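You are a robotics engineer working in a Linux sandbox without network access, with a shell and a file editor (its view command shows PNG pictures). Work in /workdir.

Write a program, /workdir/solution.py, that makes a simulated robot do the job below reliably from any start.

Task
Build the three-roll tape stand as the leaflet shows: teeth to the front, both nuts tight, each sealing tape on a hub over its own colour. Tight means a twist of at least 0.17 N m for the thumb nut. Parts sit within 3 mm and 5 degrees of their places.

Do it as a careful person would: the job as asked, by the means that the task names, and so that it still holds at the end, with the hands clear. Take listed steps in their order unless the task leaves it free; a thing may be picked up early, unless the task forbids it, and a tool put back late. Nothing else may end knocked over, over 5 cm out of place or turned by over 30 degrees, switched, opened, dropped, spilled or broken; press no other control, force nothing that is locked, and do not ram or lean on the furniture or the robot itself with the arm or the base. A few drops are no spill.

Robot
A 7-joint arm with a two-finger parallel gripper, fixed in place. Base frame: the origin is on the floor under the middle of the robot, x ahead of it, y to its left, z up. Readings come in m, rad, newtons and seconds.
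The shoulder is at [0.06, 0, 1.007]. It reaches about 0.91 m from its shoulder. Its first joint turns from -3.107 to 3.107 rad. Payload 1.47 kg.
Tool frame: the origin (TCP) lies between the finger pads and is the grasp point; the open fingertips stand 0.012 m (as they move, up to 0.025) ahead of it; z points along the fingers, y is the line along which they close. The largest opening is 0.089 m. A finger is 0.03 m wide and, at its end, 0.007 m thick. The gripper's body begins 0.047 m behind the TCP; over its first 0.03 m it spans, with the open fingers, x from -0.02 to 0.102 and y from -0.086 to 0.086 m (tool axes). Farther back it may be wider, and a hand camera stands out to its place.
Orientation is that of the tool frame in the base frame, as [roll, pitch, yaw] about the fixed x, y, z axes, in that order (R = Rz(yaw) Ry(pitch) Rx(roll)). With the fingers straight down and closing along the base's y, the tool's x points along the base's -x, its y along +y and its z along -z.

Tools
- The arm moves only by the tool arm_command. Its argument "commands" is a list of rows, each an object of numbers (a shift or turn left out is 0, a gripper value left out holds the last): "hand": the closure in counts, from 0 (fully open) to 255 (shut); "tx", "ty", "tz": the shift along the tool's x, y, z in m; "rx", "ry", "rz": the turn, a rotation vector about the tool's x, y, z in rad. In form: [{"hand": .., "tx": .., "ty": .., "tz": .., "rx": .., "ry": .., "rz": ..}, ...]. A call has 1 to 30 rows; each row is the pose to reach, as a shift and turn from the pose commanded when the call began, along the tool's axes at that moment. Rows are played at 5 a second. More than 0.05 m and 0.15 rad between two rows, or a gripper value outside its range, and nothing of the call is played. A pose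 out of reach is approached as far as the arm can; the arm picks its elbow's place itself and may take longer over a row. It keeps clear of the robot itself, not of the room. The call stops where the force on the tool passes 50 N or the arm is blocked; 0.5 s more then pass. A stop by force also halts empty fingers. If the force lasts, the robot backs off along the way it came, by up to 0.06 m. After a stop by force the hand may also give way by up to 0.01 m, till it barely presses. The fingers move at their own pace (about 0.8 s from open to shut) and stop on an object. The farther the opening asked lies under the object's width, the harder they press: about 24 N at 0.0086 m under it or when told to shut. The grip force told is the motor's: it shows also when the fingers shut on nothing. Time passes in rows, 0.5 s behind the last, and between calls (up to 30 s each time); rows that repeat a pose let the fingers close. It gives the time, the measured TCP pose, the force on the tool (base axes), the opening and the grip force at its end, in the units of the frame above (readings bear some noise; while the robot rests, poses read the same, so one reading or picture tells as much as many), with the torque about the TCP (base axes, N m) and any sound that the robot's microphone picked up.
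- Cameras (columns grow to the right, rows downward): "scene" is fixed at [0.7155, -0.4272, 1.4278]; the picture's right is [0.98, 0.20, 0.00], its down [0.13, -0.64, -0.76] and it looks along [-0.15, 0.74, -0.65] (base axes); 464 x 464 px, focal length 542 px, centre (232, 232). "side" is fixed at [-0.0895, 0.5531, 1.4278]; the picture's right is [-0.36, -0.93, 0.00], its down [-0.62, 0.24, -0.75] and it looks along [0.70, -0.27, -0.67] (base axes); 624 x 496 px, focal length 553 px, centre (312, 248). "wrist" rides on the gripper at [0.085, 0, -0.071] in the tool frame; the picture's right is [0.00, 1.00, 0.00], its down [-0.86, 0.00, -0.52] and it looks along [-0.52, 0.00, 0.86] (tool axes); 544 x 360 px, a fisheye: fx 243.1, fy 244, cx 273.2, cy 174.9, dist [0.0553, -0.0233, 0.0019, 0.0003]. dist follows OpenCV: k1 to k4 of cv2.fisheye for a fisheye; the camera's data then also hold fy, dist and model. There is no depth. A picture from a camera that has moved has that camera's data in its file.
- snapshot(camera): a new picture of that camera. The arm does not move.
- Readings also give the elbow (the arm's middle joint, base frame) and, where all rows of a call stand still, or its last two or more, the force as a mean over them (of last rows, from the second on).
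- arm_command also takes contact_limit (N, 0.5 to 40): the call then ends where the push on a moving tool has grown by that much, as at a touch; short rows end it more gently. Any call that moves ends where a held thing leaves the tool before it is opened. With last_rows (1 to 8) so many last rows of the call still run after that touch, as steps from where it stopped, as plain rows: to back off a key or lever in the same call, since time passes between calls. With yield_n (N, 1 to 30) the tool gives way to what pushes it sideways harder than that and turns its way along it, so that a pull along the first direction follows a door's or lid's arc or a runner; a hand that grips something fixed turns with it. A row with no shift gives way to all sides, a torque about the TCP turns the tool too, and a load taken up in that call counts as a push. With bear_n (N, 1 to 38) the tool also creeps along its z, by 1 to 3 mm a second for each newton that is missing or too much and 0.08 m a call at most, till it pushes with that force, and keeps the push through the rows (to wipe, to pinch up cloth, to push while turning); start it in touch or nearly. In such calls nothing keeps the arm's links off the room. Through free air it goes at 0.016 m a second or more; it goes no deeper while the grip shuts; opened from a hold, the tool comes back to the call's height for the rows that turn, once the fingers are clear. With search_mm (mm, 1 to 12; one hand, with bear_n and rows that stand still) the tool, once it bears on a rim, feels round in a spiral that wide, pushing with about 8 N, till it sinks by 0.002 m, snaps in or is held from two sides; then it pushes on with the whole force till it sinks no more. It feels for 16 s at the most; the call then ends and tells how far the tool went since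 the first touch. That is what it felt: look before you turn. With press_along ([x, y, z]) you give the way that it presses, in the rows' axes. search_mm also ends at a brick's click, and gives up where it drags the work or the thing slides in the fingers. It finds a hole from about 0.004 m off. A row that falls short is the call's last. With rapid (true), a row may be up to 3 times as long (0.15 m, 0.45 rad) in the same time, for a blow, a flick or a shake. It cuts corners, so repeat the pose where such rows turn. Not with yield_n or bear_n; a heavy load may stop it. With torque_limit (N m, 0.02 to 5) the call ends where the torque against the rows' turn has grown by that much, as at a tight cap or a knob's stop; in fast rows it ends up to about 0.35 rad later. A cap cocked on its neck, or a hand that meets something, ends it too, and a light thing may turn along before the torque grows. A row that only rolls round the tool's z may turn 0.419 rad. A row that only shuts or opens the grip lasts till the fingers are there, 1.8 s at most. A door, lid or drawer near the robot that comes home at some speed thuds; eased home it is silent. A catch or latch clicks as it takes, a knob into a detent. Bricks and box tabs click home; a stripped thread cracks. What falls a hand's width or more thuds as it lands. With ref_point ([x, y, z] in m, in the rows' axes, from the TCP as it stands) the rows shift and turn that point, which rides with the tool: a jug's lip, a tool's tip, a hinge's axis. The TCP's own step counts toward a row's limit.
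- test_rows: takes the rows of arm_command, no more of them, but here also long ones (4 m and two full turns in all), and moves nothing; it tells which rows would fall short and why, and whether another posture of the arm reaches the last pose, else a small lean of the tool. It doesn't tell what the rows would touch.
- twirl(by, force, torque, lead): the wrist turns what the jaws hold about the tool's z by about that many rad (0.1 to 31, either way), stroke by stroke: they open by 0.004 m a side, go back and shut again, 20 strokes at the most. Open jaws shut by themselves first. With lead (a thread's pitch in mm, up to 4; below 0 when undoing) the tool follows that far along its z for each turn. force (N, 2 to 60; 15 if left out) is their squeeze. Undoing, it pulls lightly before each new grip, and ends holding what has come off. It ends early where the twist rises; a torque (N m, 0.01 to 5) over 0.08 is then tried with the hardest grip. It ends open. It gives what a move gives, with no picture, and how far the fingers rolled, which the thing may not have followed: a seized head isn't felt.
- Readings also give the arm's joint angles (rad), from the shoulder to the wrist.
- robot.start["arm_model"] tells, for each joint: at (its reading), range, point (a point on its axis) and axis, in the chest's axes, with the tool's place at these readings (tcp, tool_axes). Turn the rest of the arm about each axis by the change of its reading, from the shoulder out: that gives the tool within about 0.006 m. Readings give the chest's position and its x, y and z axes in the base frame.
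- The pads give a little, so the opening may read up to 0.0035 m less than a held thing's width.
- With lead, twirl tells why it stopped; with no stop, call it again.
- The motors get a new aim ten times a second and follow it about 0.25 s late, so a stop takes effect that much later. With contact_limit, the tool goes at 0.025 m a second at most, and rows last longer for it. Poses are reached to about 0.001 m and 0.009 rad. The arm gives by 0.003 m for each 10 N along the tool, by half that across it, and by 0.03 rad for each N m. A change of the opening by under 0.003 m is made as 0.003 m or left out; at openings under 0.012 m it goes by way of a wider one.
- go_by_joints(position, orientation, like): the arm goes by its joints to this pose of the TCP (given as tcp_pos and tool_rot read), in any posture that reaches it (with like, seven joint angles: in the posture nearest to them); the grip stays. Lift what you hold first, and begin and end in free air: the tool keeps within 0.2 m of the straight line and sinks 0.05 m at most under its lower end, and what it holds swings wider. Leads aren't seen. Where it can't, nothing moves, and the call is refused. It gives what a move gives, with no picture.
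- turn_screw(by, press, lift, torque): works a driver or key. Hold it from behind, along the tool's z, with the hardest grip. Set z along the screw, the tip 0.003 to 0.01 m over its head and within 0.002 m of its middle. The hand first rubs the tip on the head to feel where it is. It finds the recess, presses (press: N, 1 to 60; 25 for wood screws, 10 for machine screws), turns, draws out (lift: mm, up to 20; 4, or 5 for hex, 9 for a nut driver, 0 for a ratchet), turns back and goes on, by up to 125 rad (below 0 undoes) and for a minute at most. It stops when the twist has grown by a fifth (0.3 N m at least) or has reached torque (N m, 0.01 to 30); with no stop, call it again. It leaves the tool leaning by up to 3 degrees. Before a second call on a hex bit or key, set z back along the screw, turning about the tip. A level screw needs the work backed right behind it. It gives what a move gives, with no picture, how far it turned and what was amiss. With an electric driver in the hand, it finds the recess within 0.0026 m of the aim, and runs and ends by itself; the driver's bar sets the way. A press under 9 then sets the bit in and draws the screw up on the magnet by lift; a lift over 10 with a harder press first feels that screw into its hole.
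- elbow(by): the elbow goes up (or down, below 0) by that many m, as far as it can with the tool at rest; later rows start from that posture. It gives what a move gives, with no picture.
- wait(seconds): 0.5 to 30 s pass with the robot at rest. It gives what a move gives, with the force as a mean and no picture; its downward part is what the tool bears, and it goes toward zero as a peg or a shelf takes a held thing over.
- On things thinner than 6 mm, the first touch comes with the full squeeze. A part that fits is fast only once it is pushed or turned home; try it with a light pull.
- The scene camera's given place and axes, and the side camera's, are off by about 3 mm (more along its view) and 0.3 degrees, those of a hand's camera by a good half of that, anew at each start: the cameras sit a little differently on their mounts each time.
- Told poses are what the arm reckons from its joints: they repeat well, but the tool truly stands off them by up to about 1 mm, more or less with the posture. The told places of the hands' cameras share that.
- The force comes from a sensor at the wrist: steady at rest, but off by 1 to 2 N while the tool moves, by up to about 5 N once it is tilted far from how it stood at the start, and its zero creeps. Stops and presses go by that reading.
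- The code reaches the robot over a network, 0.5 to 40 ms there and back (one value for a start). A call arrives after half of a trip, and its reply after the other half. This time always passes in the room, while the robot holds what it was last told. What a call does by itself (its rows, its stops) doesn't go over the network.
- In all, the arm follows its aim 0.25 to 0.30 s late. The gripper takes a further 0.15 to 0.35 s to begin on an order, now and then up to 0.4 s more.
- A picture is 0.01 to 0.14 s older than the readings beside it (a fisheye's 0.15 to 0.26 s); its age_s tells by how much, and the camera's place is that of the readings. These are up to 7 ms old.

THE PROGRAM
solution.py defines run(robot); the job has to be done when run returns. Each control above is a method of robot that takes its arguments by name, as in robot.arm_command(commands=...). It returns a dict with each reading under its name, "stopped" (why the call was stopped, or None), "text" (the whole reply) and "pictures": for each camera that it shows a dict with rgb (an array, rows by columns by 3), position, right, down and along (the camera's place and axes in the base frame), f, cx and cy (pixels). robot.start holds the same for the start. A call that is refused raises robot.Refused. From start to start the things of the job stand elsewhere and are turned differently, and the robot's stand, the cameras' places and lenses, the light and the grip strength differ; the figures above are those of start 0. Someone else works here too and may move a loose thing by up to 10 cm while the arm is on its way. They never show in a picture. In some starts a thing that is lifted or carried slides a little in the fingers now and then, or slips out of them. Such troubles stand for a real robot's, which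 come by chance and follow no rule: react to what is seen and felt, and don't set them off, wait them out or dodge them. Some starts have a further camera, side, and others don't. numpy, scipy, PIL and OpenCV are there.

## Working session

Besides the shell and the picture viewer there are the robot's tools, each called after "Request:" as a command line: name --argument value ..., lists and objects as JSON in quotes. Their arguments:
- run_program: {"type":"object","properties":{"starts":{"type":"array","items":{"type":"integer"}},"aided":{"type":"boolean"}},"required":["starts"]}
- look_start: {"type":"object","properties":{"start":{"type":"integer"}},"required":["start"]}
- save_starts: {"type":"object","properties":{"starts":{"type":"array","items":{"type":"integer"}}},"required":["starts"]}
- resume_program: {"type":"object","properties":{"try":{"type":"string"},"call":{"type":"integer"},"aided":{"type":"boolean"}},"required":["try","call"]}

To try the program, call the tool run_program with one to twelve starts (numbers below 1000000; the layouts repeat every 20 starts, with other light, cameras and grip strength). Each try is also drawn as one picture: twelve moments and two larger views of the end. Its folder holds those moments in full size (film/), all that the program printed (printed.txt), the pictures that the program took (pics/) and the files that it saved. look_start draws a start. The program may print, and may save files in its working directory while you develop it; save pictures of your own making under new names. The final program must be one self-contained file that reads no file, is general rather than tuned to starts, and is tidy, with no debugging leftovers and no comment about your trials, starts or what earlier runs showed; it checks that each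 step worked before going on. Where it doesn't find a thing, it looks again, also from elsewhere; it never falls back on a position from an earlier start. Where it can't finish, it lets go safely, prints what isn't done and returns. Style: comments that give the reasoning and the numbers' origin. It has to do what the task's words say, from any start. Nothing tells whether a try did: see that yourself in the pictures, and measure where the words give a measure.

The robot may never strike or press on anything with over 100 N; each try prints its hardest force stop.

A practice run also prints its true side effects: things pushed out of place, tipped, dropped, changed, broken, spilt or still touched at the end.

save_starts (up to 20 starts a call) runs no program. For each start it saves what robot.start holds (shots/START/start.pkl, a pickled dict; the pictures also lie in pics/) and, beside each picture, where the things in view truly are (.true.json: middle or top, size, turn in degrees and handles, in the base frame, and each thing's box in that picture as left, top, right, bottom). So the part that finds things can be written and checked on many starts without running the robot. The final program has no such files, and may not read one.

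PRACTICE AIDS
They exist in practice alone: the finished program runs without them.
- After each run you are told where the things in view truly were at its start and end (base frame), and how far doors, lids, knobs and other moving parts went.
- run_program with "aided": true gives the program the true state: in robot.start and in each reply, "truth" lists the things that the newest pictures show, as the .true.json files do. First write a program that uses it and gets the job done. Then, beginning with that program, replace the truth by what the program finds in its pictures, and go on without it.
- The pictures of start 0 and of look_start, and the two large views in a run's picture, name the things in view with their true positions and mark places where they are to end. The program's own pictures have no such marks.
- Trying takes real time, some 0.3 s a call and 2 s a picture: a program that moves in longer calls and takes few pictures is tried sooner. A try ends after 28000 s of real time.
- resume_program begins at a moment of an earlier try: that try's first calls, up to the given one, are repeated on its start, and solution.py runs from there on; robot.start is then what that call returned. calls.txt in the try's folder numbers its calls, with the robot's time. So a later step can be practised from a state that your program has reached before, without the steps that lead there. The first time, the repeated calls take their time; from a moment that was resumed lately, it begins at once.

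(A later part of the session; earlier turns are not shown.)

Request:
run_program --starts '[0,1,2,4,5,7,9,10]' --aided true

```text
start 0: the program ran to its end; ended at 553 s after 445 calls; force stops 0; side effects: none; picture: runs/016_start0/film.png
truly, at the start (base frame, m): tape stand base middle [0.628, 0.269, 0.769], turned 118.0 degrees; cheek plate middle [0.418, 0.555, 0.764], turned -36.0 degrees; cheek plate middle [0.447, 0.534, 0.764], turned -36.0 degrees; cheek plate middle [0.476, 0.513, 0.764], turned 144.0 degrees; cheek plate middle [0.505, 0.492, 0.764], turned -36.0 degrees; sealing tape middle [0.778, 0.061, 0.767], turned -51.0 degrees; roll hub middle [0.661, 0.062, 0.756], turned -51.0 degrees; sealing tape middle [0.847, 0.118, 0.767], turned -51.0 degrees; roll hub middle [0.731, 0.119, 0.756], turned -51.0 degrees; sealing tape middle [0.708, 0.004, 0.767], turned -51.0 degrees; roll hub middle [0.801, 0.176, 0.756], turned -51.0 degrees; guide rod middle [0.352, 0.419, 0.75], turned -39.0 degrees; tear bar middle [0.321, 0.38, 0.754], turned -39.0 degrees; thumb nut middle [0.419, 0.197, 0.737], turned -133.0 degrees; thumb nut middle [0.599, 0.084, 0.737], turned -1.0 degrees; roll holder middle [0.76, 0.083, 0.742], turned -51.0 degrees
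truly, at the end (base frame, m): tape stand base middle [0.629, 0.269, 0.769], turned 118.0 degrees; cheek plate middle [0.658, 0.214, 0.772], turned 118.0 degrees; cheek plate middle [0.638, 0.251, 0.772], turned 118.0 degrees; cheek plate middle [0.618, 0.288, 0.772], turned 118.0 degrees; cheek plate middle [0.599, 0.325, 0.772], turned 119.0 degrees; sealing tape middle [0.628, 0.219, 0.789], turned 28.0 degrees; roll hub middle [0.587, 0.296, 0.79], turned 28.0 degrees; sealing tape middle [0.607, 0.259, 0.789], turned 28.0 degrees; roll hub middle [0.627, 0.22, 0.79], turned 28.0 degrees; sealing tape middle [0.587, 0.296, 0.789], turned 28.0 degrees; roll hub middle [0.608, 0.258, 0.79], turned 28.0 degrees; guide rod middle [0.649, 0.279, 0.782], turned -62.0 degrees; tear bar middle [0.673, 0.293, 0.796], turned 119.0 degrees; thumb nut middle [0.714, 0.216, 0.808], turned 3.0 degrees; thumb nut middle [0.631, 0.371, 0.808], turned 94.0 degrees; tape stand leaflet middle [0.804, 0.465, 0.863], turned -47.0 degrees

start 1: the program ran to its end; ended at 562 s after 444 calls; force stops 0; side effects: none; picture: runs/016_start1/film.png
truly, at the start (base frame, m): tape stand base middle [0.532, 0.342, 0.769], turned 149.0 degrees; cheek plate middle [0.345, 0.602, 0.764], turned -53.0 degrees; cheek plate middle [0.366, 0.573, 0.764], turned -53.0 degrees; cheek plate middle [0.388, 0.544, 0.764], turned 127.0 degrees; cheek plate middle [0.409, 0.515, 0.764], turned -53.0 degrees; sealing tape middle [0.686, 0.123, 0.767], turned -48.0 degrees; roll hub middle [0.57, 0.119, 0.756], turned -48.0 degrees; sealing tape middle [0.753, 0.183, 0.767], turned -48.0 degrees; roll hub middle [0.637, 0.179, 0.756], turned -48.0 degrees; sealing tape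 middle [0.619, 0.064, 0.767], turned -48.0 degrees; roll hub middle [0.704, 0.239, 0.756], turned -48.0 degrees; guide rod middle [0.253, 0.454, 0.75], turned -41.0 degrees; tear bar middle [0.221, 0.417, 0.754], turned -41.0 degrees; thumb nut middle [0.439, 0.243, 0.737], turned 179.0 degrees; thumb nut middle [0.374, 0.211, 0.737], turned -76.0 degrees
truly, at the end (base frame, m): tape stand base middle [0.532, 0.342, 0.769], turned 149.0 degrees; cheek plate middle [0.586, 0.31, 0.772], turned 149.0 degrees; cheek plate middle [0.55, 0.332, 0.772], turned 149.0 degrees; cheek plate middle [0.515, 0.353, 0.772], turned 149.0 degrees; cheek plate middle [0.479, 0.376, 0.777], turned 149.0 degrees; sealing tape middle [0.557, 0.3, 0.789], turned 59.0 degrees; roll hub middle [0.486, 0.342, 0.791], turned 60.0 degrees; sealing tape middle [0.522, 0.32, 0.789], turned 58.0 degrees; roll hub middle [0.558, 0.299, 0.79], turned 59.0 degrees; sealing tape middle [0.487, 0.341, 0.791], turned 60.0 degrees; roll hub middle [0.522, 0.32, 0.79], turned 59.0 degrees; guide rod middle [0.545, 0.36, 0.786], turned -31.0 degrees; tear bar middle [0.558, 0.384, 0.802], turned 149.0 degrees; thumb nut middle [0.633, 0.34, 0.808], turned -61.0 degrees; thumb nut middle [0.482, 0.429, 0.814], turned 58.0 degrees; cheek holder middle [0.377, 0.558, 0.737], turned -53.0 degrees
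slid thumb nut [ 2.9 -0.3 -1.5] 0 w 24.0 view 42
slid thumb nut [ 2.4 -0.5 -2.3] 0 w 24.0 view 43

start 2: the program ran to its end; ended at 502 s after 426 calls; force stops 0; side effects: none; picture: runs/016_start2/film.png
truly, at the start (base frame, m): tape stand base middle [0.578, 0.342, 0.769], turned -42.0 degrees; cheek plate middle [0.369, 0.579, 0.764], turned -49.0 degrees; cheek plate middle [0.393, 0.552, 0.764], turned -49.0 degrees; cheek plate middle [0.416, 0.524, 0.764], turned 131.0 degrees; cheek plate middle [0.44, 0.497, 0.764], turned -49.0 degrees; sealing tape middle [0.727, 0.146, 0.767], turned -38.0 degrees; roll hub middle [0.614, 0.12, 0.756], turned -38.0 degrees; sealing tape middle [0.782, 0.217, 0.767], turned -38.0 degrees; roll hub middle [0.669, 0.191, 0.756], turned -38.0 degrees; sealing tape middle [0.672, 0.074, 0.767], turned -38.0 degrees; roll hub middle [0.724, 0.262, 0.756], turned -38.0 degrees; guide rod middle [0.319, 0.384, 0.75], turned -47.0 degrees; tear bar middle [0.282, 0.35, 0.754], turned -47.0 degrees; thumb nut middle [0.513, 0.25, 0.737], turned 52.0 degrees; thumb nut middle [0.468, 0.227, 0.737], turned -58.0 degrees; bar holder middle [0.299, 0.365, 0.74], turned -47.0 degrees
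truly, at the end (base frame, m): tape stand base middle [0.578, 0.343, 0.769], turned -42.0 degrees; cheek plate middle [0.531, 0.385, 0.772], turned -42.0 degrees; cheek plate middle [0.563, 0.357, 0.772], turned -42.0 degrees; cheek plate middle [0.594, 0.329, 0.772], turned -42.0 degrees; cheek plate middle [0.625, 0.301, 0.772], turned -42.0 degrees; sealing tape middle [0.563, 0.389, 0.789], turned -131.0 degrees; roll hub middle [0.627, 0.332, 0.79], turned -132.0 degrees; sealing tape middle [0.705, 0.285, 0.755], turned -73.0 degrees; roll hub middle [0.563, 0.389, 0.79], turned -131.0 degrees; sealing tape middle [0.627, 0.332, 0.789], turned -133.0 degrees; roll hub middle [0.705, 0.285, 0.756], turned -80.0 degrees; guide rod middle [0.396, 0.264, 0.735], turned 48.0 degrees; tear bar middle [0.546, 0.306, 0.796], turned -42.0 degrees; thumb nut middle [0.479, 0.364, 0.808], turned 48.0 degrees; thumb nut middle [0.61, 0.247, 0.808], turned 173.0 degrees; roll holder middle [0.705, 0.163, 0.742], turned -38.0 degrees
DROP fit_rod as stopped on its way: the held thing left the too from [494.2 339.  836.5] base [578.1 344.1] [('guide rod', (0.396, 0.264, 0.735), 48.0, 153)]

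start 4: the program ran to its end; ended at 535 s after 419 calls; force stops 0; side effects: none; picture: runs/016_start4/film.png
truly, at the start (base frame, m): tape stand base middle [0.554, 0.472, 0.769], turned -123.0 degrees; cheek plate middle [0.335, 0.681, 0.764], turned -37.0 degrees; cheek plate middle [0.363, 0.659, 0.764], turned -37.0 degrees; cheek plate middle [0.392, 0.637, 0.764], turned 143.0 degrees; cheek plate middle [0.421, 0.616, 0.764], turned -37.0 degrees; sealing tape middle [0.722, 0.182, 0.767], turned -42.0 degrees; roll hub middle [0.606, 0.165, 0.756], turned -42.0 degrees; sealing tape middle [0.782, 0.249, 0.767], turned -42.0 degrees; roll hub middle [0.667, 0.232, 0.756], turned -42.0 degrees; sealing tape middle [0.661, 0.115, 0.767], turned -42.0 degrees; roll hub middle [0.727, 0.298, 0.756], turned -42.0 degrees; guide rod middle [0.294, 0.532, 0.75], turned -50.0 degrees; tear bar middle [0.256, 0.501, 0.754], turned -50.0 degrees; thumb nut middle [0.404, 0.376, 0.737], turned 77.0 degrees; thumb nut middle [0.616, 0.349, 0.737], turned -32.0 degrees; bar holder middle [0.273, 0.515, 0.74], turned -50.0 degrees
truly, at the end (base frame, m): tape stand base middle [0.519, 0.388, 0.769], turned -108.0 degrees; cheek plate middle [0.539, 0.447, 0.772], turned -108.0 degrees; cheek plate middle [0.526, 0.408, 0.772], turned -107.0 degrees; cheek plate middle [0.513, 0.368, 0.772], turned -107.0 degrees; cheek plate middle [0.5, 0.328, 0.772], turned -108.0 degrees; sealing tape middle [0.71, 0.182, 0.767], turned -45.0 degrees; roll hub middle [0.529, 0.341, 0.79], turned 162.0 degrees; sealing tape middle [0.769, 0.235, 0.767], turned -41.0 degrees; roll hub middle [0.71, 0.182, 0.767], turned -47.0 degrees; sealing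 tape middle [0.529, 0.341, 0.789], turned 162.0 degrees; roll hub middle [0.769, 0.235, 0.767], turned -35.0 degrees; guide rod middle [0.43, 0.43, 0.753], turned 9.0 degrees; tear bar middle [0.471, 0.403, 0.796], turned -108.0 degrees; thumb nut middle [0.413, 0.375, 0.737], turned 142.0 degrees; thumb nut middle [0.445, 0.319, 0.808], turned 42.0 degrees; roll holder middle [0.7, 0.2, 0.742], turned -42.0 degrees
slid cheek plate [-2.9  0.1 12.3] 1 w 11.9 view 19
slid cheek plate [-2.7  0.6 11.8] 0 w 11.9 view 20
slid cheek plate [-2.4  0.5 12.8] 0 w 11.9 view 21
moved thumb nut [404. 376. 737.] [0.413, 0.375, 0.737] 142.0 tool [404.  376.  833.3]
DROP fit_roll ped: stopped in row 5: the held thing left the too from [722.6 181.1 856.1] base [519.3 387.4] [('roll hub', (0.606, 0.164, 0.756), -42.0, 0), ('roll hub', (0.711, 0.182, 0.767), -47.0, 1), ('sealing tape', (0.663, 0.115, 0.767), -42.0, 0), ('sealing tape', (0.71, 0.183, 0.767), -45.0, 0)]
DROP fit_roll ped: stopped in row 4: the held thing left the too from [781.  249.3 855. ] base [519.3 387.4] [('roll hub', (0.606, 0.164, 0.756), -42.0, 0), ('roll hub', (0.71, 0.182, 0.767), -47.0, 1), ('roll hub', (0.769, 0.235, 0.767), -35.0, 0), ('sealing tape', (0.662, 0.115, 0.767), -41.0, 0), ('sealing tape', (0.71, 0.182, 0.767), -45.0, 0), ('sealing tape', (0.769, 0.235, 0.767), -41.0, 0)]

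start 5: the program ran to its end; ended at 514 s after 435 calls; force stops 0; side effects: none; picture: runs/016_start5/film.png
truly, at the start (base frame, m): tape stand base middle [0.553, 0.303, 0.769], turned 8.0 degrees; cheek plate middle [0.348, 0.529, 0.764], turned -35.0 degrees; cheek plate middle [0.378, 0.508, 0.764], turned -35.0 degrees; cheek plate middle [0.407, 0.487, 0.764], turned 145.0 degrees; cheek plate middle [0.436, 0.467, 0.764], turned -35.0 degrees; sealing tape middle [0.777, 0.089, 0.767], turned -43.0 degrees; roll hub middle [0.661, 0.074, 0.756], turned -43.0 degrees; sealing tape middle [0.838, 0.155, 0.767], turned -43.0 degrees; roll hub middle [0.722, 0.14, 0.756], turned -43.0 degrees; sealing tape middle [0.715, 0.024, 0.767], turned -43.0 degrees; roll hub middle [0.784, 0.206, 0.756], turned -43.0 degrees; guide rod middle [0.277, 0.39, 0.75], turned -59.0 degrees; tear bar middle [0.235, 0.365, 0.754], turned -59.0 degrees; thumb nut middle [0.406, 0.183, 0.737], turned 135.0 degrees; thumb nut middle [0.476, 0.109, 0.737], turned 93.0 degrees
truly, at the end (base frame, m): tape stand base middle [0.553, 0.303, 0.769], turned 9.0 degrees; cheek plate middle [0.491, 0.294, 0.772], turned 9.0 degrees; cheek plate middle [0.531, 0.301, 0.772], turned 9.0 degrees; cheek plate middle [0.574, 0.307, 0.772], turned 9.0 degrees; cheek plate middle [0.615, 0.313, 0.772], turned 9.0 degrees; sealing tape middle [0.505, 0.321, 0.789], turned -81.0 degrees; roll hub middle [0.596, 0.323, 0.812], turned -29.0 degrees; sealing tape middle [0.539, 0.326, 0.812], turned -61.0 degrees; roll hub middle [0.508, 0.321, 0.79], turned -81.0 degrees; sealing tape middle [0.596, 0.324, 0.812], turned -37.0 degrees; roll hub middle [0.539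, 0.326, 0.812], turned -66.0 degrees; guide rod middle [0.556, 0.282, 0.782], turned 9.0 degrees; tear bar middle [0.56, 0.254, 0.796], turned 9.0 degrees; thumb nut middle [0.473, 0.241, 0.808], turned -73.0 degrees; thumb nut middle [0.647, 0.267, 0.808], turned -118.0 degrees; tape stand leaflet middle [0.734, 0.533, 0.863], turned -35.0 degrees
slid cheek plate [-2.  -0.3  5.8] 0 w 11.9 view 24
slid cheek plate [0.1 0.  5.6] 0 w 11.9 view 25
DROP fit_roll a pose is out of reach from [557.3 330.8 876. ] base [553.1 303.5] [('roll hub', (0.508, 0.321, 0.79), -81.0, 90), ('roll hub', (0.539, 0.327, 0.812), -65.0, 44), ('sealing tape', (0.504, 0.321, 0.789), -81.0, 90), ('sealing tape', (0.538, 0.326, 0.812), -62.0, 44)]
DROP fit_roll a pose is out of reach from [598.  337.  876.2] base [553.1 303.5] [('roll hub', (0.508, 0.321, 0.79), -81.0, 90), ('roll hub', (0.539, 0.326, 0.812), -66.0, 45), ('roll hub', (0.596, 0.323, 0.812), -29.0, 0), ('sealing tape', (0.505, 0.321, 0.789), -81.0, 89), ('sealing tape', (0.539, 0.326, 0.812), -61.0, 46), ('sealing tape', (0.596, 0.324, 0.812), -37.0, 0)]

start 7: the program ran to its end; ended at 521 s after 437 calls; force stops 0; side effects: none; picture: runs/016_start7/film.png
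truly, at the start (base frame, m): tape stand base middle [0.562, 0.301, 0.769], turned 132.0 degrees; cheek plate middle [0.362, 0.558, 0.764], turned -56.0 degrees; cheek plate middle [0.382, 0.528, 0.764], turned -56.0 degrees; cheek plate middle [0.403, 0.498, 0.764], turned 124.0 degrees; cheek plate middle [0.423, 0.469, 0.764], turned -56.0 degrees; sealing tape middle [0.7, 0.08, 0.767], turned -45.0 degrees; roll hub middle [0.584, 0.069, 0.756], turned -45.0 degrees; sealing tape middle [0.764, 0.143, 0.767], turned -45.0 degrees; roll hub middle [0.648, 0.132, 0.756], turned -45.0 degrees; sealing tape middle [0.636, 0.016, 0.767], turned -45.0 degrees; roll hub middle [0.711, 0.196, 0.756], turned -45.0 degrees; guide rod middle [0.296, 0.398, 0.75], turned -46.0 degrees; tear bar middle [0.261, 0.364, 0.754], turned -46.0 degrees; thumb nut middle [0.462, 0.218, 0.737], turned -163.0 degrees; thumb nut middle [0.409, 0.166, 0.737], turned -14.0 degrees; bar holder middle [0.276, 0.379, 0.74], turned -46.0 degrees
truly, at the end (base frame, m): tape stand base middle [0.561, 0.301, 0.769], turned 132.0 degrees; cheek plate middle [0.603, 0.254, 0.772], turned 132.0 degrees; cheek plate middle [0.576, 0.285, 0.772], turned 132.0 degrees; cheek plate middle [0.547, 0.316, 0.772], turned 132.0 degrees; cheek plate middle [0.404, 0.492, 0.75], turned -56.0 degrees; sealing tape middle [0.571, 0.255, 0.789], turned 42.0 degrees; roll hub middle [0.634, 0.019, 0.767], turned -42.0 degrees; sealing tape middle [0.543, 0.286, 0.789], turned 42.0 degrees; roll hub middle [0.571, 0.254, 0.79], turned 42.0 degrees; sealing tape middle [0.635, 0.019, 0.767], turned -47.0 degrees; roll hub middle [0.543, 0.286, 0.79], turned 42.0 degrees; guide rod middle [0.578, 0.315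, 0.782], turned 132.0 degrees; tear bar middle [0.599, 0.335, 0.796], turned 132.0 degrees; thumb nut middle [0.657, 0.269, 0.808], turned -56.0 degrees; thumb nut middle [0.54, 0.4, 0.808], turned -24.0 degrees; roll holder middle [0.68, 0.101, 0.742], turned -45.0 degrees
slid cheek plate [ 0.1 -0.9  3.6] 0 w 12.0 view 6
slid cheek plate [ 1.7 -0.2  5. ] 0 w 12.0 view 7
DROP fit_plate ped: stopped in row 5: the held thing left the too from [423.6 467.9 872.9] base [562.  300.2] [('cheek plate', (0.404, 0.492, 0.75), -56.0, 90), ('cheek plate', (0.548, 0.317, 0.772), 132.0, 0), ('cheek plate', (0.576, 0.286, 0.772), 132.0, 0)]
slid thumb nut [ 2.2 -1.  -2.5] 0 w 23.2 view 42
slid sealing tape [4.5 0.6 3. ] 86 w 55.9 view 61
DROP fit_roll ped: stopped in row 4: the held thing left the too from [636.8  17.6 862.2] base [561.4 300.4] [('roll hub', (0.571, 0.254, 0.79), 42.0, 90), ('roll hub', (0.634, 0.019, 0.767), -42.0, 0), ('sealing tape', (0.635, 0.019, 0.767), -47.0, 0)]

start 9: the program ran to its end; ended at 551 s after 459 calls; force stops 0; side effects: none; picture: runs/016_start9/film.png
truly, at the start (base frame, m): tape stand base middle [0.541, 0.394, 0.769], turned -114.0 degrees; cheek plate middle [0.354, 0.641, 0.764], turned -38.0 degrees; cheek plate middle [0.382, 0.618, 0.764], turned -38.0 degrees; cheek plate middle [0.41, 0.596, 0.764], turned 142.0 degrees; cheek plate middle [0.439, 0.574, 0.764], turned -38.0 degrees; sealing tape middle [0.727, 0.206, 0.767], turned -45.0 degrees; roll hub middle [0.611, 0.195, 0.756], turned -45.0 degrees; sealing tape middle [0.791, 0.27, 0.767], turned -45.0 degrees; roll hub middle [0.675, 0.259, 0.756], turned -45.0 degrees; sealing tape middle [0.663, 0.143, 0.767], turned -45.0 degrees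; roll hub middle [0.738, 0.322, 0.756], turned -45.0 degrees; guide rod middle [0.236, 0.498, 0.75], turned -39.0 degrees; tear bar middle [0.205, 0.459, 0.754], turned -39.0 degrees; thumb nut middle [0.394, 0.279, 0.737], turned 119.0 degrees; thumb nut middle [0.46, 0.249, 0.737], turned -39.0 degrees; bar holder middle [0.219, 0.476, 0.74], turned -39.0 degrees
truly, at the end (base frame, m): tape stand base middle [0.509, 0.388, 0.769], turned -115.0 degrees; cheek plate middle [0.535, 0.446, 0.772], turned -114.0 degrees; cheek plate middle [0.518, 0.407, 0.772], turned -115.0 degrees; cheek plate middle [0.501, 0.369, 0.772], turned -114.0 degrees; cheek plate middle [0.483, 0.33, 0.772], turned -115.0 degrees; sealing tape middle [0.549, 0.417, 0.789], turned 157.0 degrees; roll hub middle [0.513, 0.34, 0.79], turned 155.0 degrees; sealing tape middle [0.531, 0.378, 0.789], turned 156.0 degrees; roll hub middle [0.549, 0.416, 0.79], turned 156.0 degrees; sealing tape middle [0.513, 0.339, 0.789], turned 155.0 degrees; roll hub middle [0.531, 0.378, 0.79], turned 156.0 degrees; guide rod middle [0.489, 0.398, 0.782], turned -114.0 degrees; tear bar middle [0.464, 0.408, 0.796], turned -114.0 degrees; thumb nut middle [0.5, 0.489, 0.808], turned -122.0 degrees; thumb nut middle [0.427, 0.329, 0.808], turned 103.0 degrees; roll holder middle [0.707, 0.226, 0.742], turned -45.0 degrees

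start 10: the program ran to its end; ended at 214 s after 180 calls; force stops 0; side effects: ts nut1 is still touched; picture: runs/016_start10/film.png
truly, at the start (base frame, m): tape stand base middle [0.428, 0.291, 0.769], turned -39.0 degrees; cheek plate middle [0.279, 0.528, 0.764], turned -41.0 degrees; cheek plate middle [0.306, 0.505, 0.764], turned -41.0 degrees; cheek plate middle [0.333, 0.481, 0.764], turned 139.0 degrees; cheek plate middle [0.361, 0.458, 0.764], turned -41.0 degrees; sealing tape middle [0.593, 0.078, 0.767], turned -39.0 degrees; roll hub middle [0.479, 0.056, 0.756], turned -39.0 degrees; sealing tape middle [0.65, 0.148, 0.767], turned -39.0 degrees; roll hub middle [0.536, 0.125, 0.756], turned -39.0 degrees; sealing tape middle [0.536, 0.009, 0.767], turned -39.0 degrees; roll hub middle [0.593, 0.195, 0.756], turned -39.0 degrees; guide rod middle [0.177, 0.428, 0.75], turned -32.0 degrees; tear bar middle [0.151, 0.386, 0.754], turned -32.0 degrees; thumb nut middle [0.343, 0.148, 0.737], turned 78.0 degrees; thumb nut middle [0.406, 0.152, 0.737], turned 149.0 degrees; bar holder middle [0.163, 0.404, 0.74], turned -32.0 degrees
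truly, at the end (base frame, m): tape stand base middle [0.428, 0.29, 0.769], turned -39.0 degrees; cheek plate middle [0.379, 0.33, 0.772], turned -39.0 degrees; cheek plate middle [0.412, 0.303, 0.772], turned -39.0 degrees; cheek plate middle [0.444, 0.277, 0.772], turned -39.0 degrees; cheek plate middle [0.478, 0.251, 0.772], turned -39.0 degrees; sealing tape middle [0.593, 0.078, 0.767], turned -39.0 degrees; roll hub middle [0.479, 0.056, 0.756], turned -39.0 degrees; sealing tape middle [0.65, 0.148, 0.767], turned -39.0 degrees; roll hub middle [0.536, 0.125, 0.756], turned -39.0 degrees; sealing tape middle [0.536, 0.009, 0.767], turned -39.0 degrees; roll hub middle [0.593, 0.195, 0.756], turned -39.0 degrees; guide rod middle [0.177, 0.428, 0.75], turned -32.0 degrees; tear bar middle [0.397, 0.252, 0.796], turned -39.0 degrees; thumb nut middle [0.343, 0.149, 0.853], turned 78.0 degrees; thumb nut middle [0.406, 0.152, 0.737], turned 149.0 degrees; roll holder middle [0.571, 0.096, 0.742], turned -39.0 degrees
FAILED TypeError("'NoneType' object is not subscriptable")
```

```bash
cd /workdir && ls -la . src dev && wc -l src/*.py dev/*.py && cat solution.py && cat dev/build.sh
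```

```text
.:
total 40
drwxr-xr-x  9 agent agent 4096 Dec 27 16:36 .
drwxr-xr-x 22 root  root  4096 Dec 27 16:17 ..
drwxr-xr-x  3 agent agent 4096 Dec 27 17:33 dev
drwxr-xr-x  2 agent agent 4096 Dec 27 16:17 pics
drwxr-xr-x 32 agent agent 4096 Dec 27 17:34 runs
drwxr-xr-x 22 agent agent 4096 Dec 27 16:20 shots
-rw-r--r--  1 agent agent 4083 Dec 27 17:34 solution.py
drwxr-xr-x  2 agent agent 4096 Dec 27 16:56 src
drwxr-xr-x  3 agent agent 4096 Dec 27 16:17 start0
drwxr-xr-x  2 agent agent 4096 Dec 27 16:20 v

dev:
total 140
drwxr-xr-x 3 agent agent  4096 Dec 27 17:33 .
drwxr-xr-x 9 agent agent  4096 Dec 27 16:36 ..
drwxr-xr-x 2 agent agent  4096 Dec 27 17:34 __pycache__
-rwxr-xr-x 1 agent agent    58 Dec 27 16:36 build.sh
-rw-r--r-- 1 agent agent   792 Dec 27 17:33 calls.py
-rw-r--r-- 1 agent agent  1600 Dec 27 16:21 cam.py
-rw-r--r-- 1 agent agent   820 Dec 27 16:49 lay.py
-rw-r--r-- 1 agent agent  1601 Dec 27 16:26 m1.py
-rw-r--r-- 1 agent agent   823 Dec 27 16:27 m2.py
-rw-r--r-- 1 agent agent  3880 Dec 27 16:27 m3.py
-rw-r--r-- 1 agent agent 46946 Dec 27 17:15 main.py
-rw-r--r-- 1 agent agent  4747 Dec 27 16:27 meas.py
-rw-r--r-- 1 agent agent   564 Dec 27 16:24 mont.py
-rw-r--r-- 1 agent agent  1905 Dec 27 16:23 mv.py
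-rw-r--r-- 1 agent agent   710 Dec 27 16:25 ortho.py
-rw-r--r-- 1 agent agent  2869 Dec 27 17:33 rec.py
-rw-r--r-- 1 agent agent  1688 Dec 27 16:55 show.py
-rw-r--r-- 1 agent agent  1374 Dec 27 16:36 t1.py
-rw-r--r-- 1 agent agent   763 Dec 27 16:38 t2.py
-rw-r--r-- 1 agent agent   509 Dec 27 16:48 t3.py
-rw-r--r-- 1 agent agent   280 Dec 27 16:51 t4.py
-rw-r--r-- 1 agent agent  2226 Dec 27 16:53 t5.py
-rw-r--r-- 1 agent agent   518 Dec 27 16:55 t6.py

src:
total 64
drwxr-xr-x 2 agent agent  4096 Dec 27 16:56 .
drwxr-xr-x 9 agent agent  4096 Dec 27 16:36 ..
-rw-r--r-- 1 agent agent  1849 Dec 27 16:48 a_head.py
-rw-r--r-- 1 agent agent  9364 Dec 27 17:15 b_shapes.py
-rw-r--r-- 1 agent agent 11453 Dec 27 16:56 c_vision.py
-rw-r--r-- 1 agent agent  7635 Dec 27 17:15 d_arm.py
-rw-r--r-- 1 agent agent 16645 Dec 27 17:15 e_job.py
    76 src/a_head.py
   241 src/b_shapes.py
   215 src/c_vision.py
   157 src/d_arm.py
   346 src/e_job.py
     9 dev/calls.py
    30 dev/cam.py
    14 dev/lay.py
    25 dev/m1.py
    16 dev/m2.py
    49 dev/m3.py
  1035 dev/main.py
    76 dev/meas.py
     9 dev/mont.py
    37 dev/mv.py
    15 dev/ortho.py
    52 dev/rec.py
    28 dev/show.py
    18 dev/t1.py
    11 dev/t2.py
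    12 dev/t3.py
     4 dev/t4.py
    37 dev/t5.py
     8 dev/t6.py
  2520 total
import sys
sys.path.insert(0,'/workdir/dev')
import rec,main
from main import *
np.set_printoptions(precision=1,suppress=True,linewidth=200)
NAMES={'base':'tape stand base'}
def run(robot):
    rec.install(robot)
    import io,contextlib,traceback
    out=open('log.txt','w',buffering=1)
    def note(*a): print('NOTE',*a); print(*a,file=sys.__stdout__)
    def last_truth(): return [c[2] for c in rec.LOG['calls'] if c[0]=='snapshot'][-1]['truth']
    def centre(p): c=p.shape.corners;return place(p.pose,(c.min(0)+c.max(0))/2)
    def nearest(p):
        L=[t for t in last_truth() if t['name']==NAMES.get(p.shape.name,p.shape.name)]
        return min(L,key=lambda t:np.linalg.norm(np.array(t['centre'])*1000-centre(p))) if L else None
    tr=Job.track
    def track(s,p,views,spread=2.0):
        t=nearest(p)
        if t and np.linalg.norm((np.array(t['centre'])*1000-centre(p))[:2])>8:
            note('moved',p.shape.name,centre(p),t['centre'],t['yaw'],'tool',s.arm.pose[:3,3]);raise Trouble('moved')
        return tr(s,p,views,spread)
    Job.track=track
    rg=Job.regrip
    def regrip(s,v):
        p=s.held;t=nearest(p);d=(np.array(t['centre'])*1000-centre(p))@s.arm.pose[:3,:3]
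        if np.linalg.norm(d)>3: note('slid',p.shape.name,d,t['tilt'],'w',s.arm.width,'view',len(rec.LOG['views'])-1)
        if s.arm.width<3: raise Trouble('empty')
        rg(s,v)
    Job.regrip=regrip
    def guard(name):
        f=getattr(Job,name)
        def g(s,p,*a):
            try: f(s,p,*a)
            except (Trouble,robot.Refused) as e:
                at=s.arm.pose.copy();n=len(rec.LOG['views']);print('EXC',name,e)
                if 'moved' in str(e): s.held=None;s.arm.jaws(60);return
                was=centre(Part(p.shape,at@s.grip)) if s.held else None
                s.held=None;s.arm.jaws(89);az=s.arm.azimuth(at)
                c=shift(*at[:2,3],s.desk)
                for yaw,lean in ((0,31),(70,20),(-70,20)):
                    try: s.go(c@turn(Z,az+yaw*DEG)@DOWN@turn(Y,lean*DEG)@shift(20,0,-170));s.look()
                    except Exception as e2: print(e2)
                seen=robot.snapshot(camera='scene')['truth']+last_truth()
                rec.LOG.setdefault('drops',[]).append(dict(name=p.shape.name,views=list(range(n,len(rec.LOG['views']))),truth=seen,at=at,parts=[(q.shape.name,q.pose) for q in s.parts if q is not p]))
                odd={(t['name'],tuple(t['centre']),t['yaw'],t['tilt']) for t in seen if (t['name']==p.shape.name or name=='fit_roll' and 'hub' in t['name']) and np.linalg.norm(np.array(t['centre'][:2])*1000-at[:2,3])<250 and not any(t['centre']==u['centre'] for u in T)}
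                note('DROP',name,str(e)[-95:-45] or e,'from',was,'base',s.base.pose[:2,3],sorted(odd))
                if name=='fit_hub': s.skip=a[0]
        setattr(Job,name,lambda s,p,*a: None if getattr(s,'skip',None) is p else g(s,p,*a))
    def fit_nut(self,nut,x):
        seat = shift(x, STUD_Y, POST_TOP + 13)
        grasps = [(0, pinch((0, 0, 14), yaw, 0, 24, (15, 5.5))) for yaw in range(0, 360, 30)]
        self.pick(nut, self.choose(nut, grasps, 40), 40, 24)
        seat = min((seat @ turn(Z, yaw * DEG) for yaw in range(0, 360, 30)),key=lambda s: abs(self.arm.posture(self.tool_for(self.base.pose @ s))[0][6]))
        self.go(self.tool_for(self.base.pose @ shift(z=40) @ seat), [self.tool_for(self.base.pose @ seat)])
        self.line_up(seat, 12, self.base);self.line_up(seat, 10, self.base)
        self.sink(self.tool_for(self.base.pose @ seat), 4);self.let_go(34);self.verify(nut,seat)
    Job.fit_nut=fit_nut
    for n in ('fit_plate','fit_rod','fit_bar','fit_nut','fit_hub','fit_roll'): guard(n)
    try:
        with contextlib.redirect_stdout(out):
            from lay import things
            T=things([s for s in range(20) if any(t['centre']==u['centre'] for t in things(s) for u in robot.start['truth'])][0])
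            Job.survey=lambda s:rec.truth_survey(s,T)
            Job(rec.Spy(robot)).build()
    except Exception as e:
        traceback.print_exc(file=out);print('FAILED',repr(e))
    finally: rec.save()
#!/bin/bash
cd /workdir; cat src/[a-z]_*.py > dev/main.py
```

```bash
cd /workdir && cat src/a_head.py src/b_shapes.py
```

```text
"""Builds the three-roll tape stand: plates, guide rod, tear bar, nuts, rolls on hubs.

All parts are found with the wrist camera by matching edge models of them, since sunlight
can bleach their colours. Lengths are in mm throughout; only class Arm speaks metres.
A pose is a 4 x 4 matrix in the robot's base frame.
"""
import itertools

import cv2
import numpy as np
from scipy.optimize import least_squares
from scipy.spatial import ConvexHull
from scipy.spatial.transform import Rotation

X, Y, Z = np.eye(3)
DEG = np.pi / 180


class Trouble(Exception):
    """A step did not work out."""


# ---------------------------------------------------------------- poses

def shift(x=0.0, y=0.0, z=0.0):
    pose = np.eye(4)
    pose[:3, 3] = x, y, z
    return pose


def turn(axis, angle):
    pose = np.eye(4)
    pose[:3, :3] = cv2.Rodrigues(np.asarray(axis, float) * angle)[0]
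    return pose


def frame(origin, axes):
    pose = shift(*origin)
    pose[:3, :3] = Rotation.from_matrix(np.transpose(axes)).as_matrix()
    return pose


def nudge(step):
    """The pose for a shift and a rotation vector, six numbers in all."""
    return shift(*step[:3]) @ turn(step[3:], 1.0)


def gap(a, b):
    """Shift and rotation vector from pose a to pose b, along a's axes."""
    rel = inv(a) @ b
    return np.r_[rel[:3, 3], Rotation.from_matrix(rel[:3, :3]).as_rotvec()]


def inv(pose):
    return np.linalg.inv(pose)


def place(pose, points):
    return np.asarray(points, float) @ pose[:3, :3].T + pose[:3, 3]


def heading(pose):
    return np.arctan2(pose[1, 0], pose[0, 0])


def apart(a, b):
    """Level distance between two poses."""
    return np.linalg.norm(a[:2, 3] - b[:2, 3])


def unit(v):
    return v / (np.linalg.norm(v, axis=-1, keepdims=True) + 1e-12)


DOWN = turn(X, np.pi)  # fingers straight down, the camera's side toward +x


# ---------------------------------------------------------------- models of the parts

class Shape:
    """A part as sampled edges, to match in pictures, and convex solids, which hide and collide."""

    def __init__(self, name, step=4.0):
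        self.name, self.step = name, step
        self.points, self.tangents = np.zeros((0, 3)), np.zeros((0, 3))
        self.barrels, self.solids = [], []
        self.corners = np.zeros((0, 3))

    def line(self, a, b):
        a, b = np.array(a, float), np.array(b, float)
        n = max(1, round(np.linalg.norm(b - a) / self.step))
        self.points = np.vstack([self.points, a + np.outer((np.arange(n) + 0.5) / n, b - a)])
        self.tangents = np.vstack([self.tangents, np.tile(unit(b - a), (n, 1))])

    def path(self, corners):
        for a, b in zip(corners, corners[1:]):
            self.line(a, b)

    def rectangle(self, x, y, z, wide, deep):
        self.path([(x + i * wide / 2, y + j * deep / 2, z)
                   for i, j in ((1, 1), (1, -1), (-1, -1), (-1, 1), (1, 1))])

    @staticmethod
    def spokes(axis, n):
        u = unit(np.cross(axis, Y))
        angles = np.arange(n) * 2 * np.pi / n
        return np.outer(np.cos(angles), u) + np.outer(np.sin(angles), np.cross(axis, u))

    def ring(self, centre, radius, axis=Z):
        spokes = self.spokes(axis, max(10, round(2 * np.pi * radius / self.step)))
        self.points = np.vstack([self.points, centre + radius * spokes])
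        self.tangents = np.vstack([self.tangents, np.cross(axis, spokes)])

    def solid(self, corners):
        self.corners = np.vstack([self.corners, corners])
        self.solids.append(np.unique(ConvexHull(corners).equations.round(6), axis=0))

    def block(self, xs, ys, zs):
        self.solid(list(itertools.product(xs, ys, zs)))

    def barrel(self, a, b, radius, outlined=True):
        a, b = np.array(a, float), np.array(b, float)
        rim = radius * self.spokes(unit(b - a), 16)
        self.solid(np.vstack([a + rim, b + rim]))
        if outlined:
            self.barrels.append((a, b, radius))

    def hides(self, eye, points):
        """Which points a solid hides from the eye. Solids shrink by 0.3 mm to spare their own edges."""
        hidden = np.zeros(len(points), bool)
        for planes in self.solids:
            room = -(planes[:, :3] @ eye + planes[:, 3] + 0.3)
            rate = (points - eye) @ planes[:, :3].T
            cross = room / np.where(rate == 0, 1e-9, rate)
            enter = np.where(rate < 0, cross, 0).max(1).clip(0)
            hidden |= enter < np.where(rate >= 0, cross, 1).min(1).clip(max=1)
        return hidden

    def clearance(self, points):
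        """About how far the nearest of the points stays outside the solids."""
        return min((points @ planes[:, :3].T + planes[:, 3]).max(1).min() for planes in self.solids)

    def outline(self, eye):
        """Points and tangents of the edges and barrel contours that the eye sees."""
        points, tangents = [self.points], [self.tangents]
        for a, b, radius in self.barrels:
            along = unit(b - a)
            out = eye - a - along * ((eye - a) @ along)
            lean = min(radius / (np.linalg.norm(out) + 1e-9), 1.0)
            n = max(1, round(np.linalg.norm(b - a) / self.step))
            for side in (-1, 1):
                rim = lean * unit(out) + side * np.sqrt(1 - lean ** 2) * np.cross(along, unit(out))
                points.append(a + radius * rim + np.outer((np.arange(n) + 0.5) / n, b - a))
                tangents.append(np.tile(along, (n, 1)))
        points, tangents = np.vstack(points), np.vstack(tangents)
        seen = ~self.hides(eye, points)
        return points[seen], tangents[seen]


# Sizes were measured on the kit. The base's axes: x to the right, y to the back, z up from the desk.
BASE_TOP, SLOT_FLOOR, POST_TOP, STUD_TOP = 24.0, 14.0, 58.0, 79.0
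SLOTS = (-63.0, -21.0, 21.0, 63.0)
BAYS = (-42.0, 0.0, 42.0)
STUD_X, STUD_Y = 88.0, -50.0
ROD_Y, ROD_Z = -22.0, SLOT_FLOOR + 38.0      # the rod's axis in the plates' front notches
AXLE_Y, AXLE_Z = 24.0, SLOT_FLOOR + 45.5     # a hub's axis in their rear notches


def base_shape():
    s = Shape("base", 5.0)
    s.rectangle(0, 0, BASE_TOP, 208, 144)
    s.block((-104, 104), (-72, 72), (0, BASE_TOP))
    for x in SLOTS:
        s.rectangle(x, 0, BASE_TOP, 13, 121.3)
    s.step = 3.0
    for x in BAYS:
        s.rectangle(x, AXLE_Y, BASE_TOP, 24, 30)
    for x in (-STUD_X, STUD_X):
        s.barrel((x, STUD_Y, BASE_TOP), (x, STUD_Y, POST_TOP), 8)
        s.ring((x, STUD_Y, POST_TOP), 8)
        s.barrel((x, STUD_Y, POST_TOP), (x, STUD_Y, STUD_TOP), 3, outlined=False)
    return s


def plate_shape():
    """Origin in the middle of the lower edge, axes as the base's once the plate stands in it."""
    s = Shape("cheek plate", 3.0)
    front = [(-60, 44), (-29, 44), (-26.4, 40), (-26.4, 34)]
    middle = [(-17.6, 34), (-17.6, 41), (0, 56), (18, 56), (20.5, 52), (20.5, 42.5)]
    rear = [(27.5, 42.5), (27.5, 52), (30, 56), (48, 56), (60, 40)]
    profile = [(-60, 10)] + front + middle + rear + [(60, 10)]
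    for x in (-6, 6):
        s.path([(x, y, z) for y, z in profile])
    for y, z in profile[1:-1]:
        s.line((-6, y, z), (6, y, z))
    for piece in (front, middle, rear, [(-60, 34), (60, 34)], [(20, 42.5), (28, 42.5)]):
        s.solid([(x, y, h) for x in (-6, 6) for y, z in piece for h in (0, z)])
    return s


def rod_shape():
    """Origin in the middle, x along it. The chromed shaft mirrors the room, so the caps count most."""
    s = Shape("guide rod", 2.0)
    for side in (-1, 1):
        s.barrel(side * 71 * X, side * 85 * X, 7)
        s.ring(side * 71 * X, 7, X)
        s.ring(side * 85 * X, 7, X)
    s.barrel(-71 * X, 71 * X, 4, outlined=False)
    s.step = 6.0
    for side in (-1, 1):
        s.line((-68, side * 4.1, 0), (68, side * 4.1, 0))
    return s


def bar_shape():
    """Origin in the middle of the underside, x along it, the toothed blade along the -y edge."""
    s = Shape("tear bar", 4.0)
    s.line((-100, 10, 8), (100, 10, 8))
    s.line((-73, -9.5, 14), (73, -9.5, 14))
    s.rectangle(0, 0, 0, 200, 20)
    s.step = 2.0
    for side in (-1, 1):
        s.path([(side * 75, -10, 8), (side * 100, -10, 8), (side * 100, 10, 8)])
        s.ring((side * STUD_X, 0, 8), 3.2)
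    s.block((-100, 100), (-10, 10), (0, 8))
    s.block((-73, 73), (-10, -9), (0, 14))
    return s


def nut_shape():
    """Origin in the middle of the underside."""
    s = Shape("thumb nut", 2.0)
    s.barrel(0 * Z, 14 * Z, 11.8)
    s.ring(14 * Z, 11.8)
    s.ring(14 * Z, 3)
    s.ring(0 * Z, 11.8)
    return s


def hub_shape():
    """Origin on the axis under the flange, z toward the flange's side."""
    s = Shape("roll hub", 2.0)
    s.ring(1.5 * Z, 15.5)
    s.barrel(0 * Z, 1.5 * Z, 15.5, outlined=False)
    s.barrel(-24 * Z, 0 * Z, 12)
    s.ring(-24 * Z, 12)
    s.barrel(-32 * Z, 8 * Z, 3, outlined=False)
    return s


def tape_shape():
    """Origin in the middle of the upper face, where a hub's flange comes to lie."""
    s = Shape("sealing tape", 3.0)
    s.barrel(-24 * Z, 0 * Z, 29)
    s.ring(-24 * Z, 29)
    s.ring(0 * Z, 29)
    s.ring(0 * Z, 12.8)
    return s


def rack_shape():
    """The board with all four plates, by the edges that are alike whichever way round they stand."""
    s = Shape("plate rack", 4.0)
    s.rectangle(0, 0, 14, 144, 140)
    for x in (-54, -18, 18, 54):
        s.rectangle(x, 0, 55, 12, 108)
    return s


def rails_shape():
    """The two rails that the tapes lie on, along x; origin in the middle, on the desk."""
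    s = Shape("rails", 4.0)
    for side in (-1, 1):
        s.rectangle(0, side * 19.5, 25, 256, 6)
    s.block((-128, 128), (-22, 22), (0, 25))
    return s


def tip_reach(width):
    """How far the fingertips stand ahead of the TCP: they swing on links 55 mm long (12 to 25 mm)."""
    return np.sqrt(55 ** 2 - (width / 2 - 9) ** 2) - 29.4


def pads_shape(width):
    """The edges of the two finger pads that face the wrist camera, in the tool frame."""
    s = Shape("pads", 1.5)
    tip, half = tip_reach(width) - 2.2, 14.6
    for side in (-1, 1):
        inner = side * (width / 2 + 0.1)
        s.line((-half, inner, tip - 32), (-half, inner, tip - 3))
        s.line((-half + 3, inner, tip), (half - 3, inner, tip))
    return s


def fingers_shape(width):
    """Pads, brackets and links, a little oversize, as far as they hide things from the camera."""
    s = Shape("fingers")
    tip, half = tip_reach(width), width / 2
    for side in (-1, 1):
        s.block((-16.5, 16.5), (side * (half - 0.8), side * (half + 8.5)), (tip - 42, tip + 0.5))
        s.block((-12, 12), (side * half, side * (half + 15)), (tip - 50, tip - 13))
        s.solid([(x, side * y, z) for x in (-18, 18)
                 for y, z in ((half, tip - 38), (half + 19, tip - 38), (half + 45, tip - 62), (0, -70), (70, -70))])
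    return s


def hand_shape(width):
    """The fingers, the gripper's body with its camera, and the wrist behind them."""
    s = fingers_shape(width)
    s.block((-20, 102), (-45, 45), (-77, -47))
    s.barrel(-77 * Z, -250 * Z, 42, outlined=False)
    return s


BASE, PLATE, ROD, BAR = base_shape(), plate_shape(), rod_shape(), bar_shape()
NUT, HUB, TAPE, RACK, RAILS = nut_shape(), hub_shape(), tape_shape(), rack_shape(), rails_shape()
```

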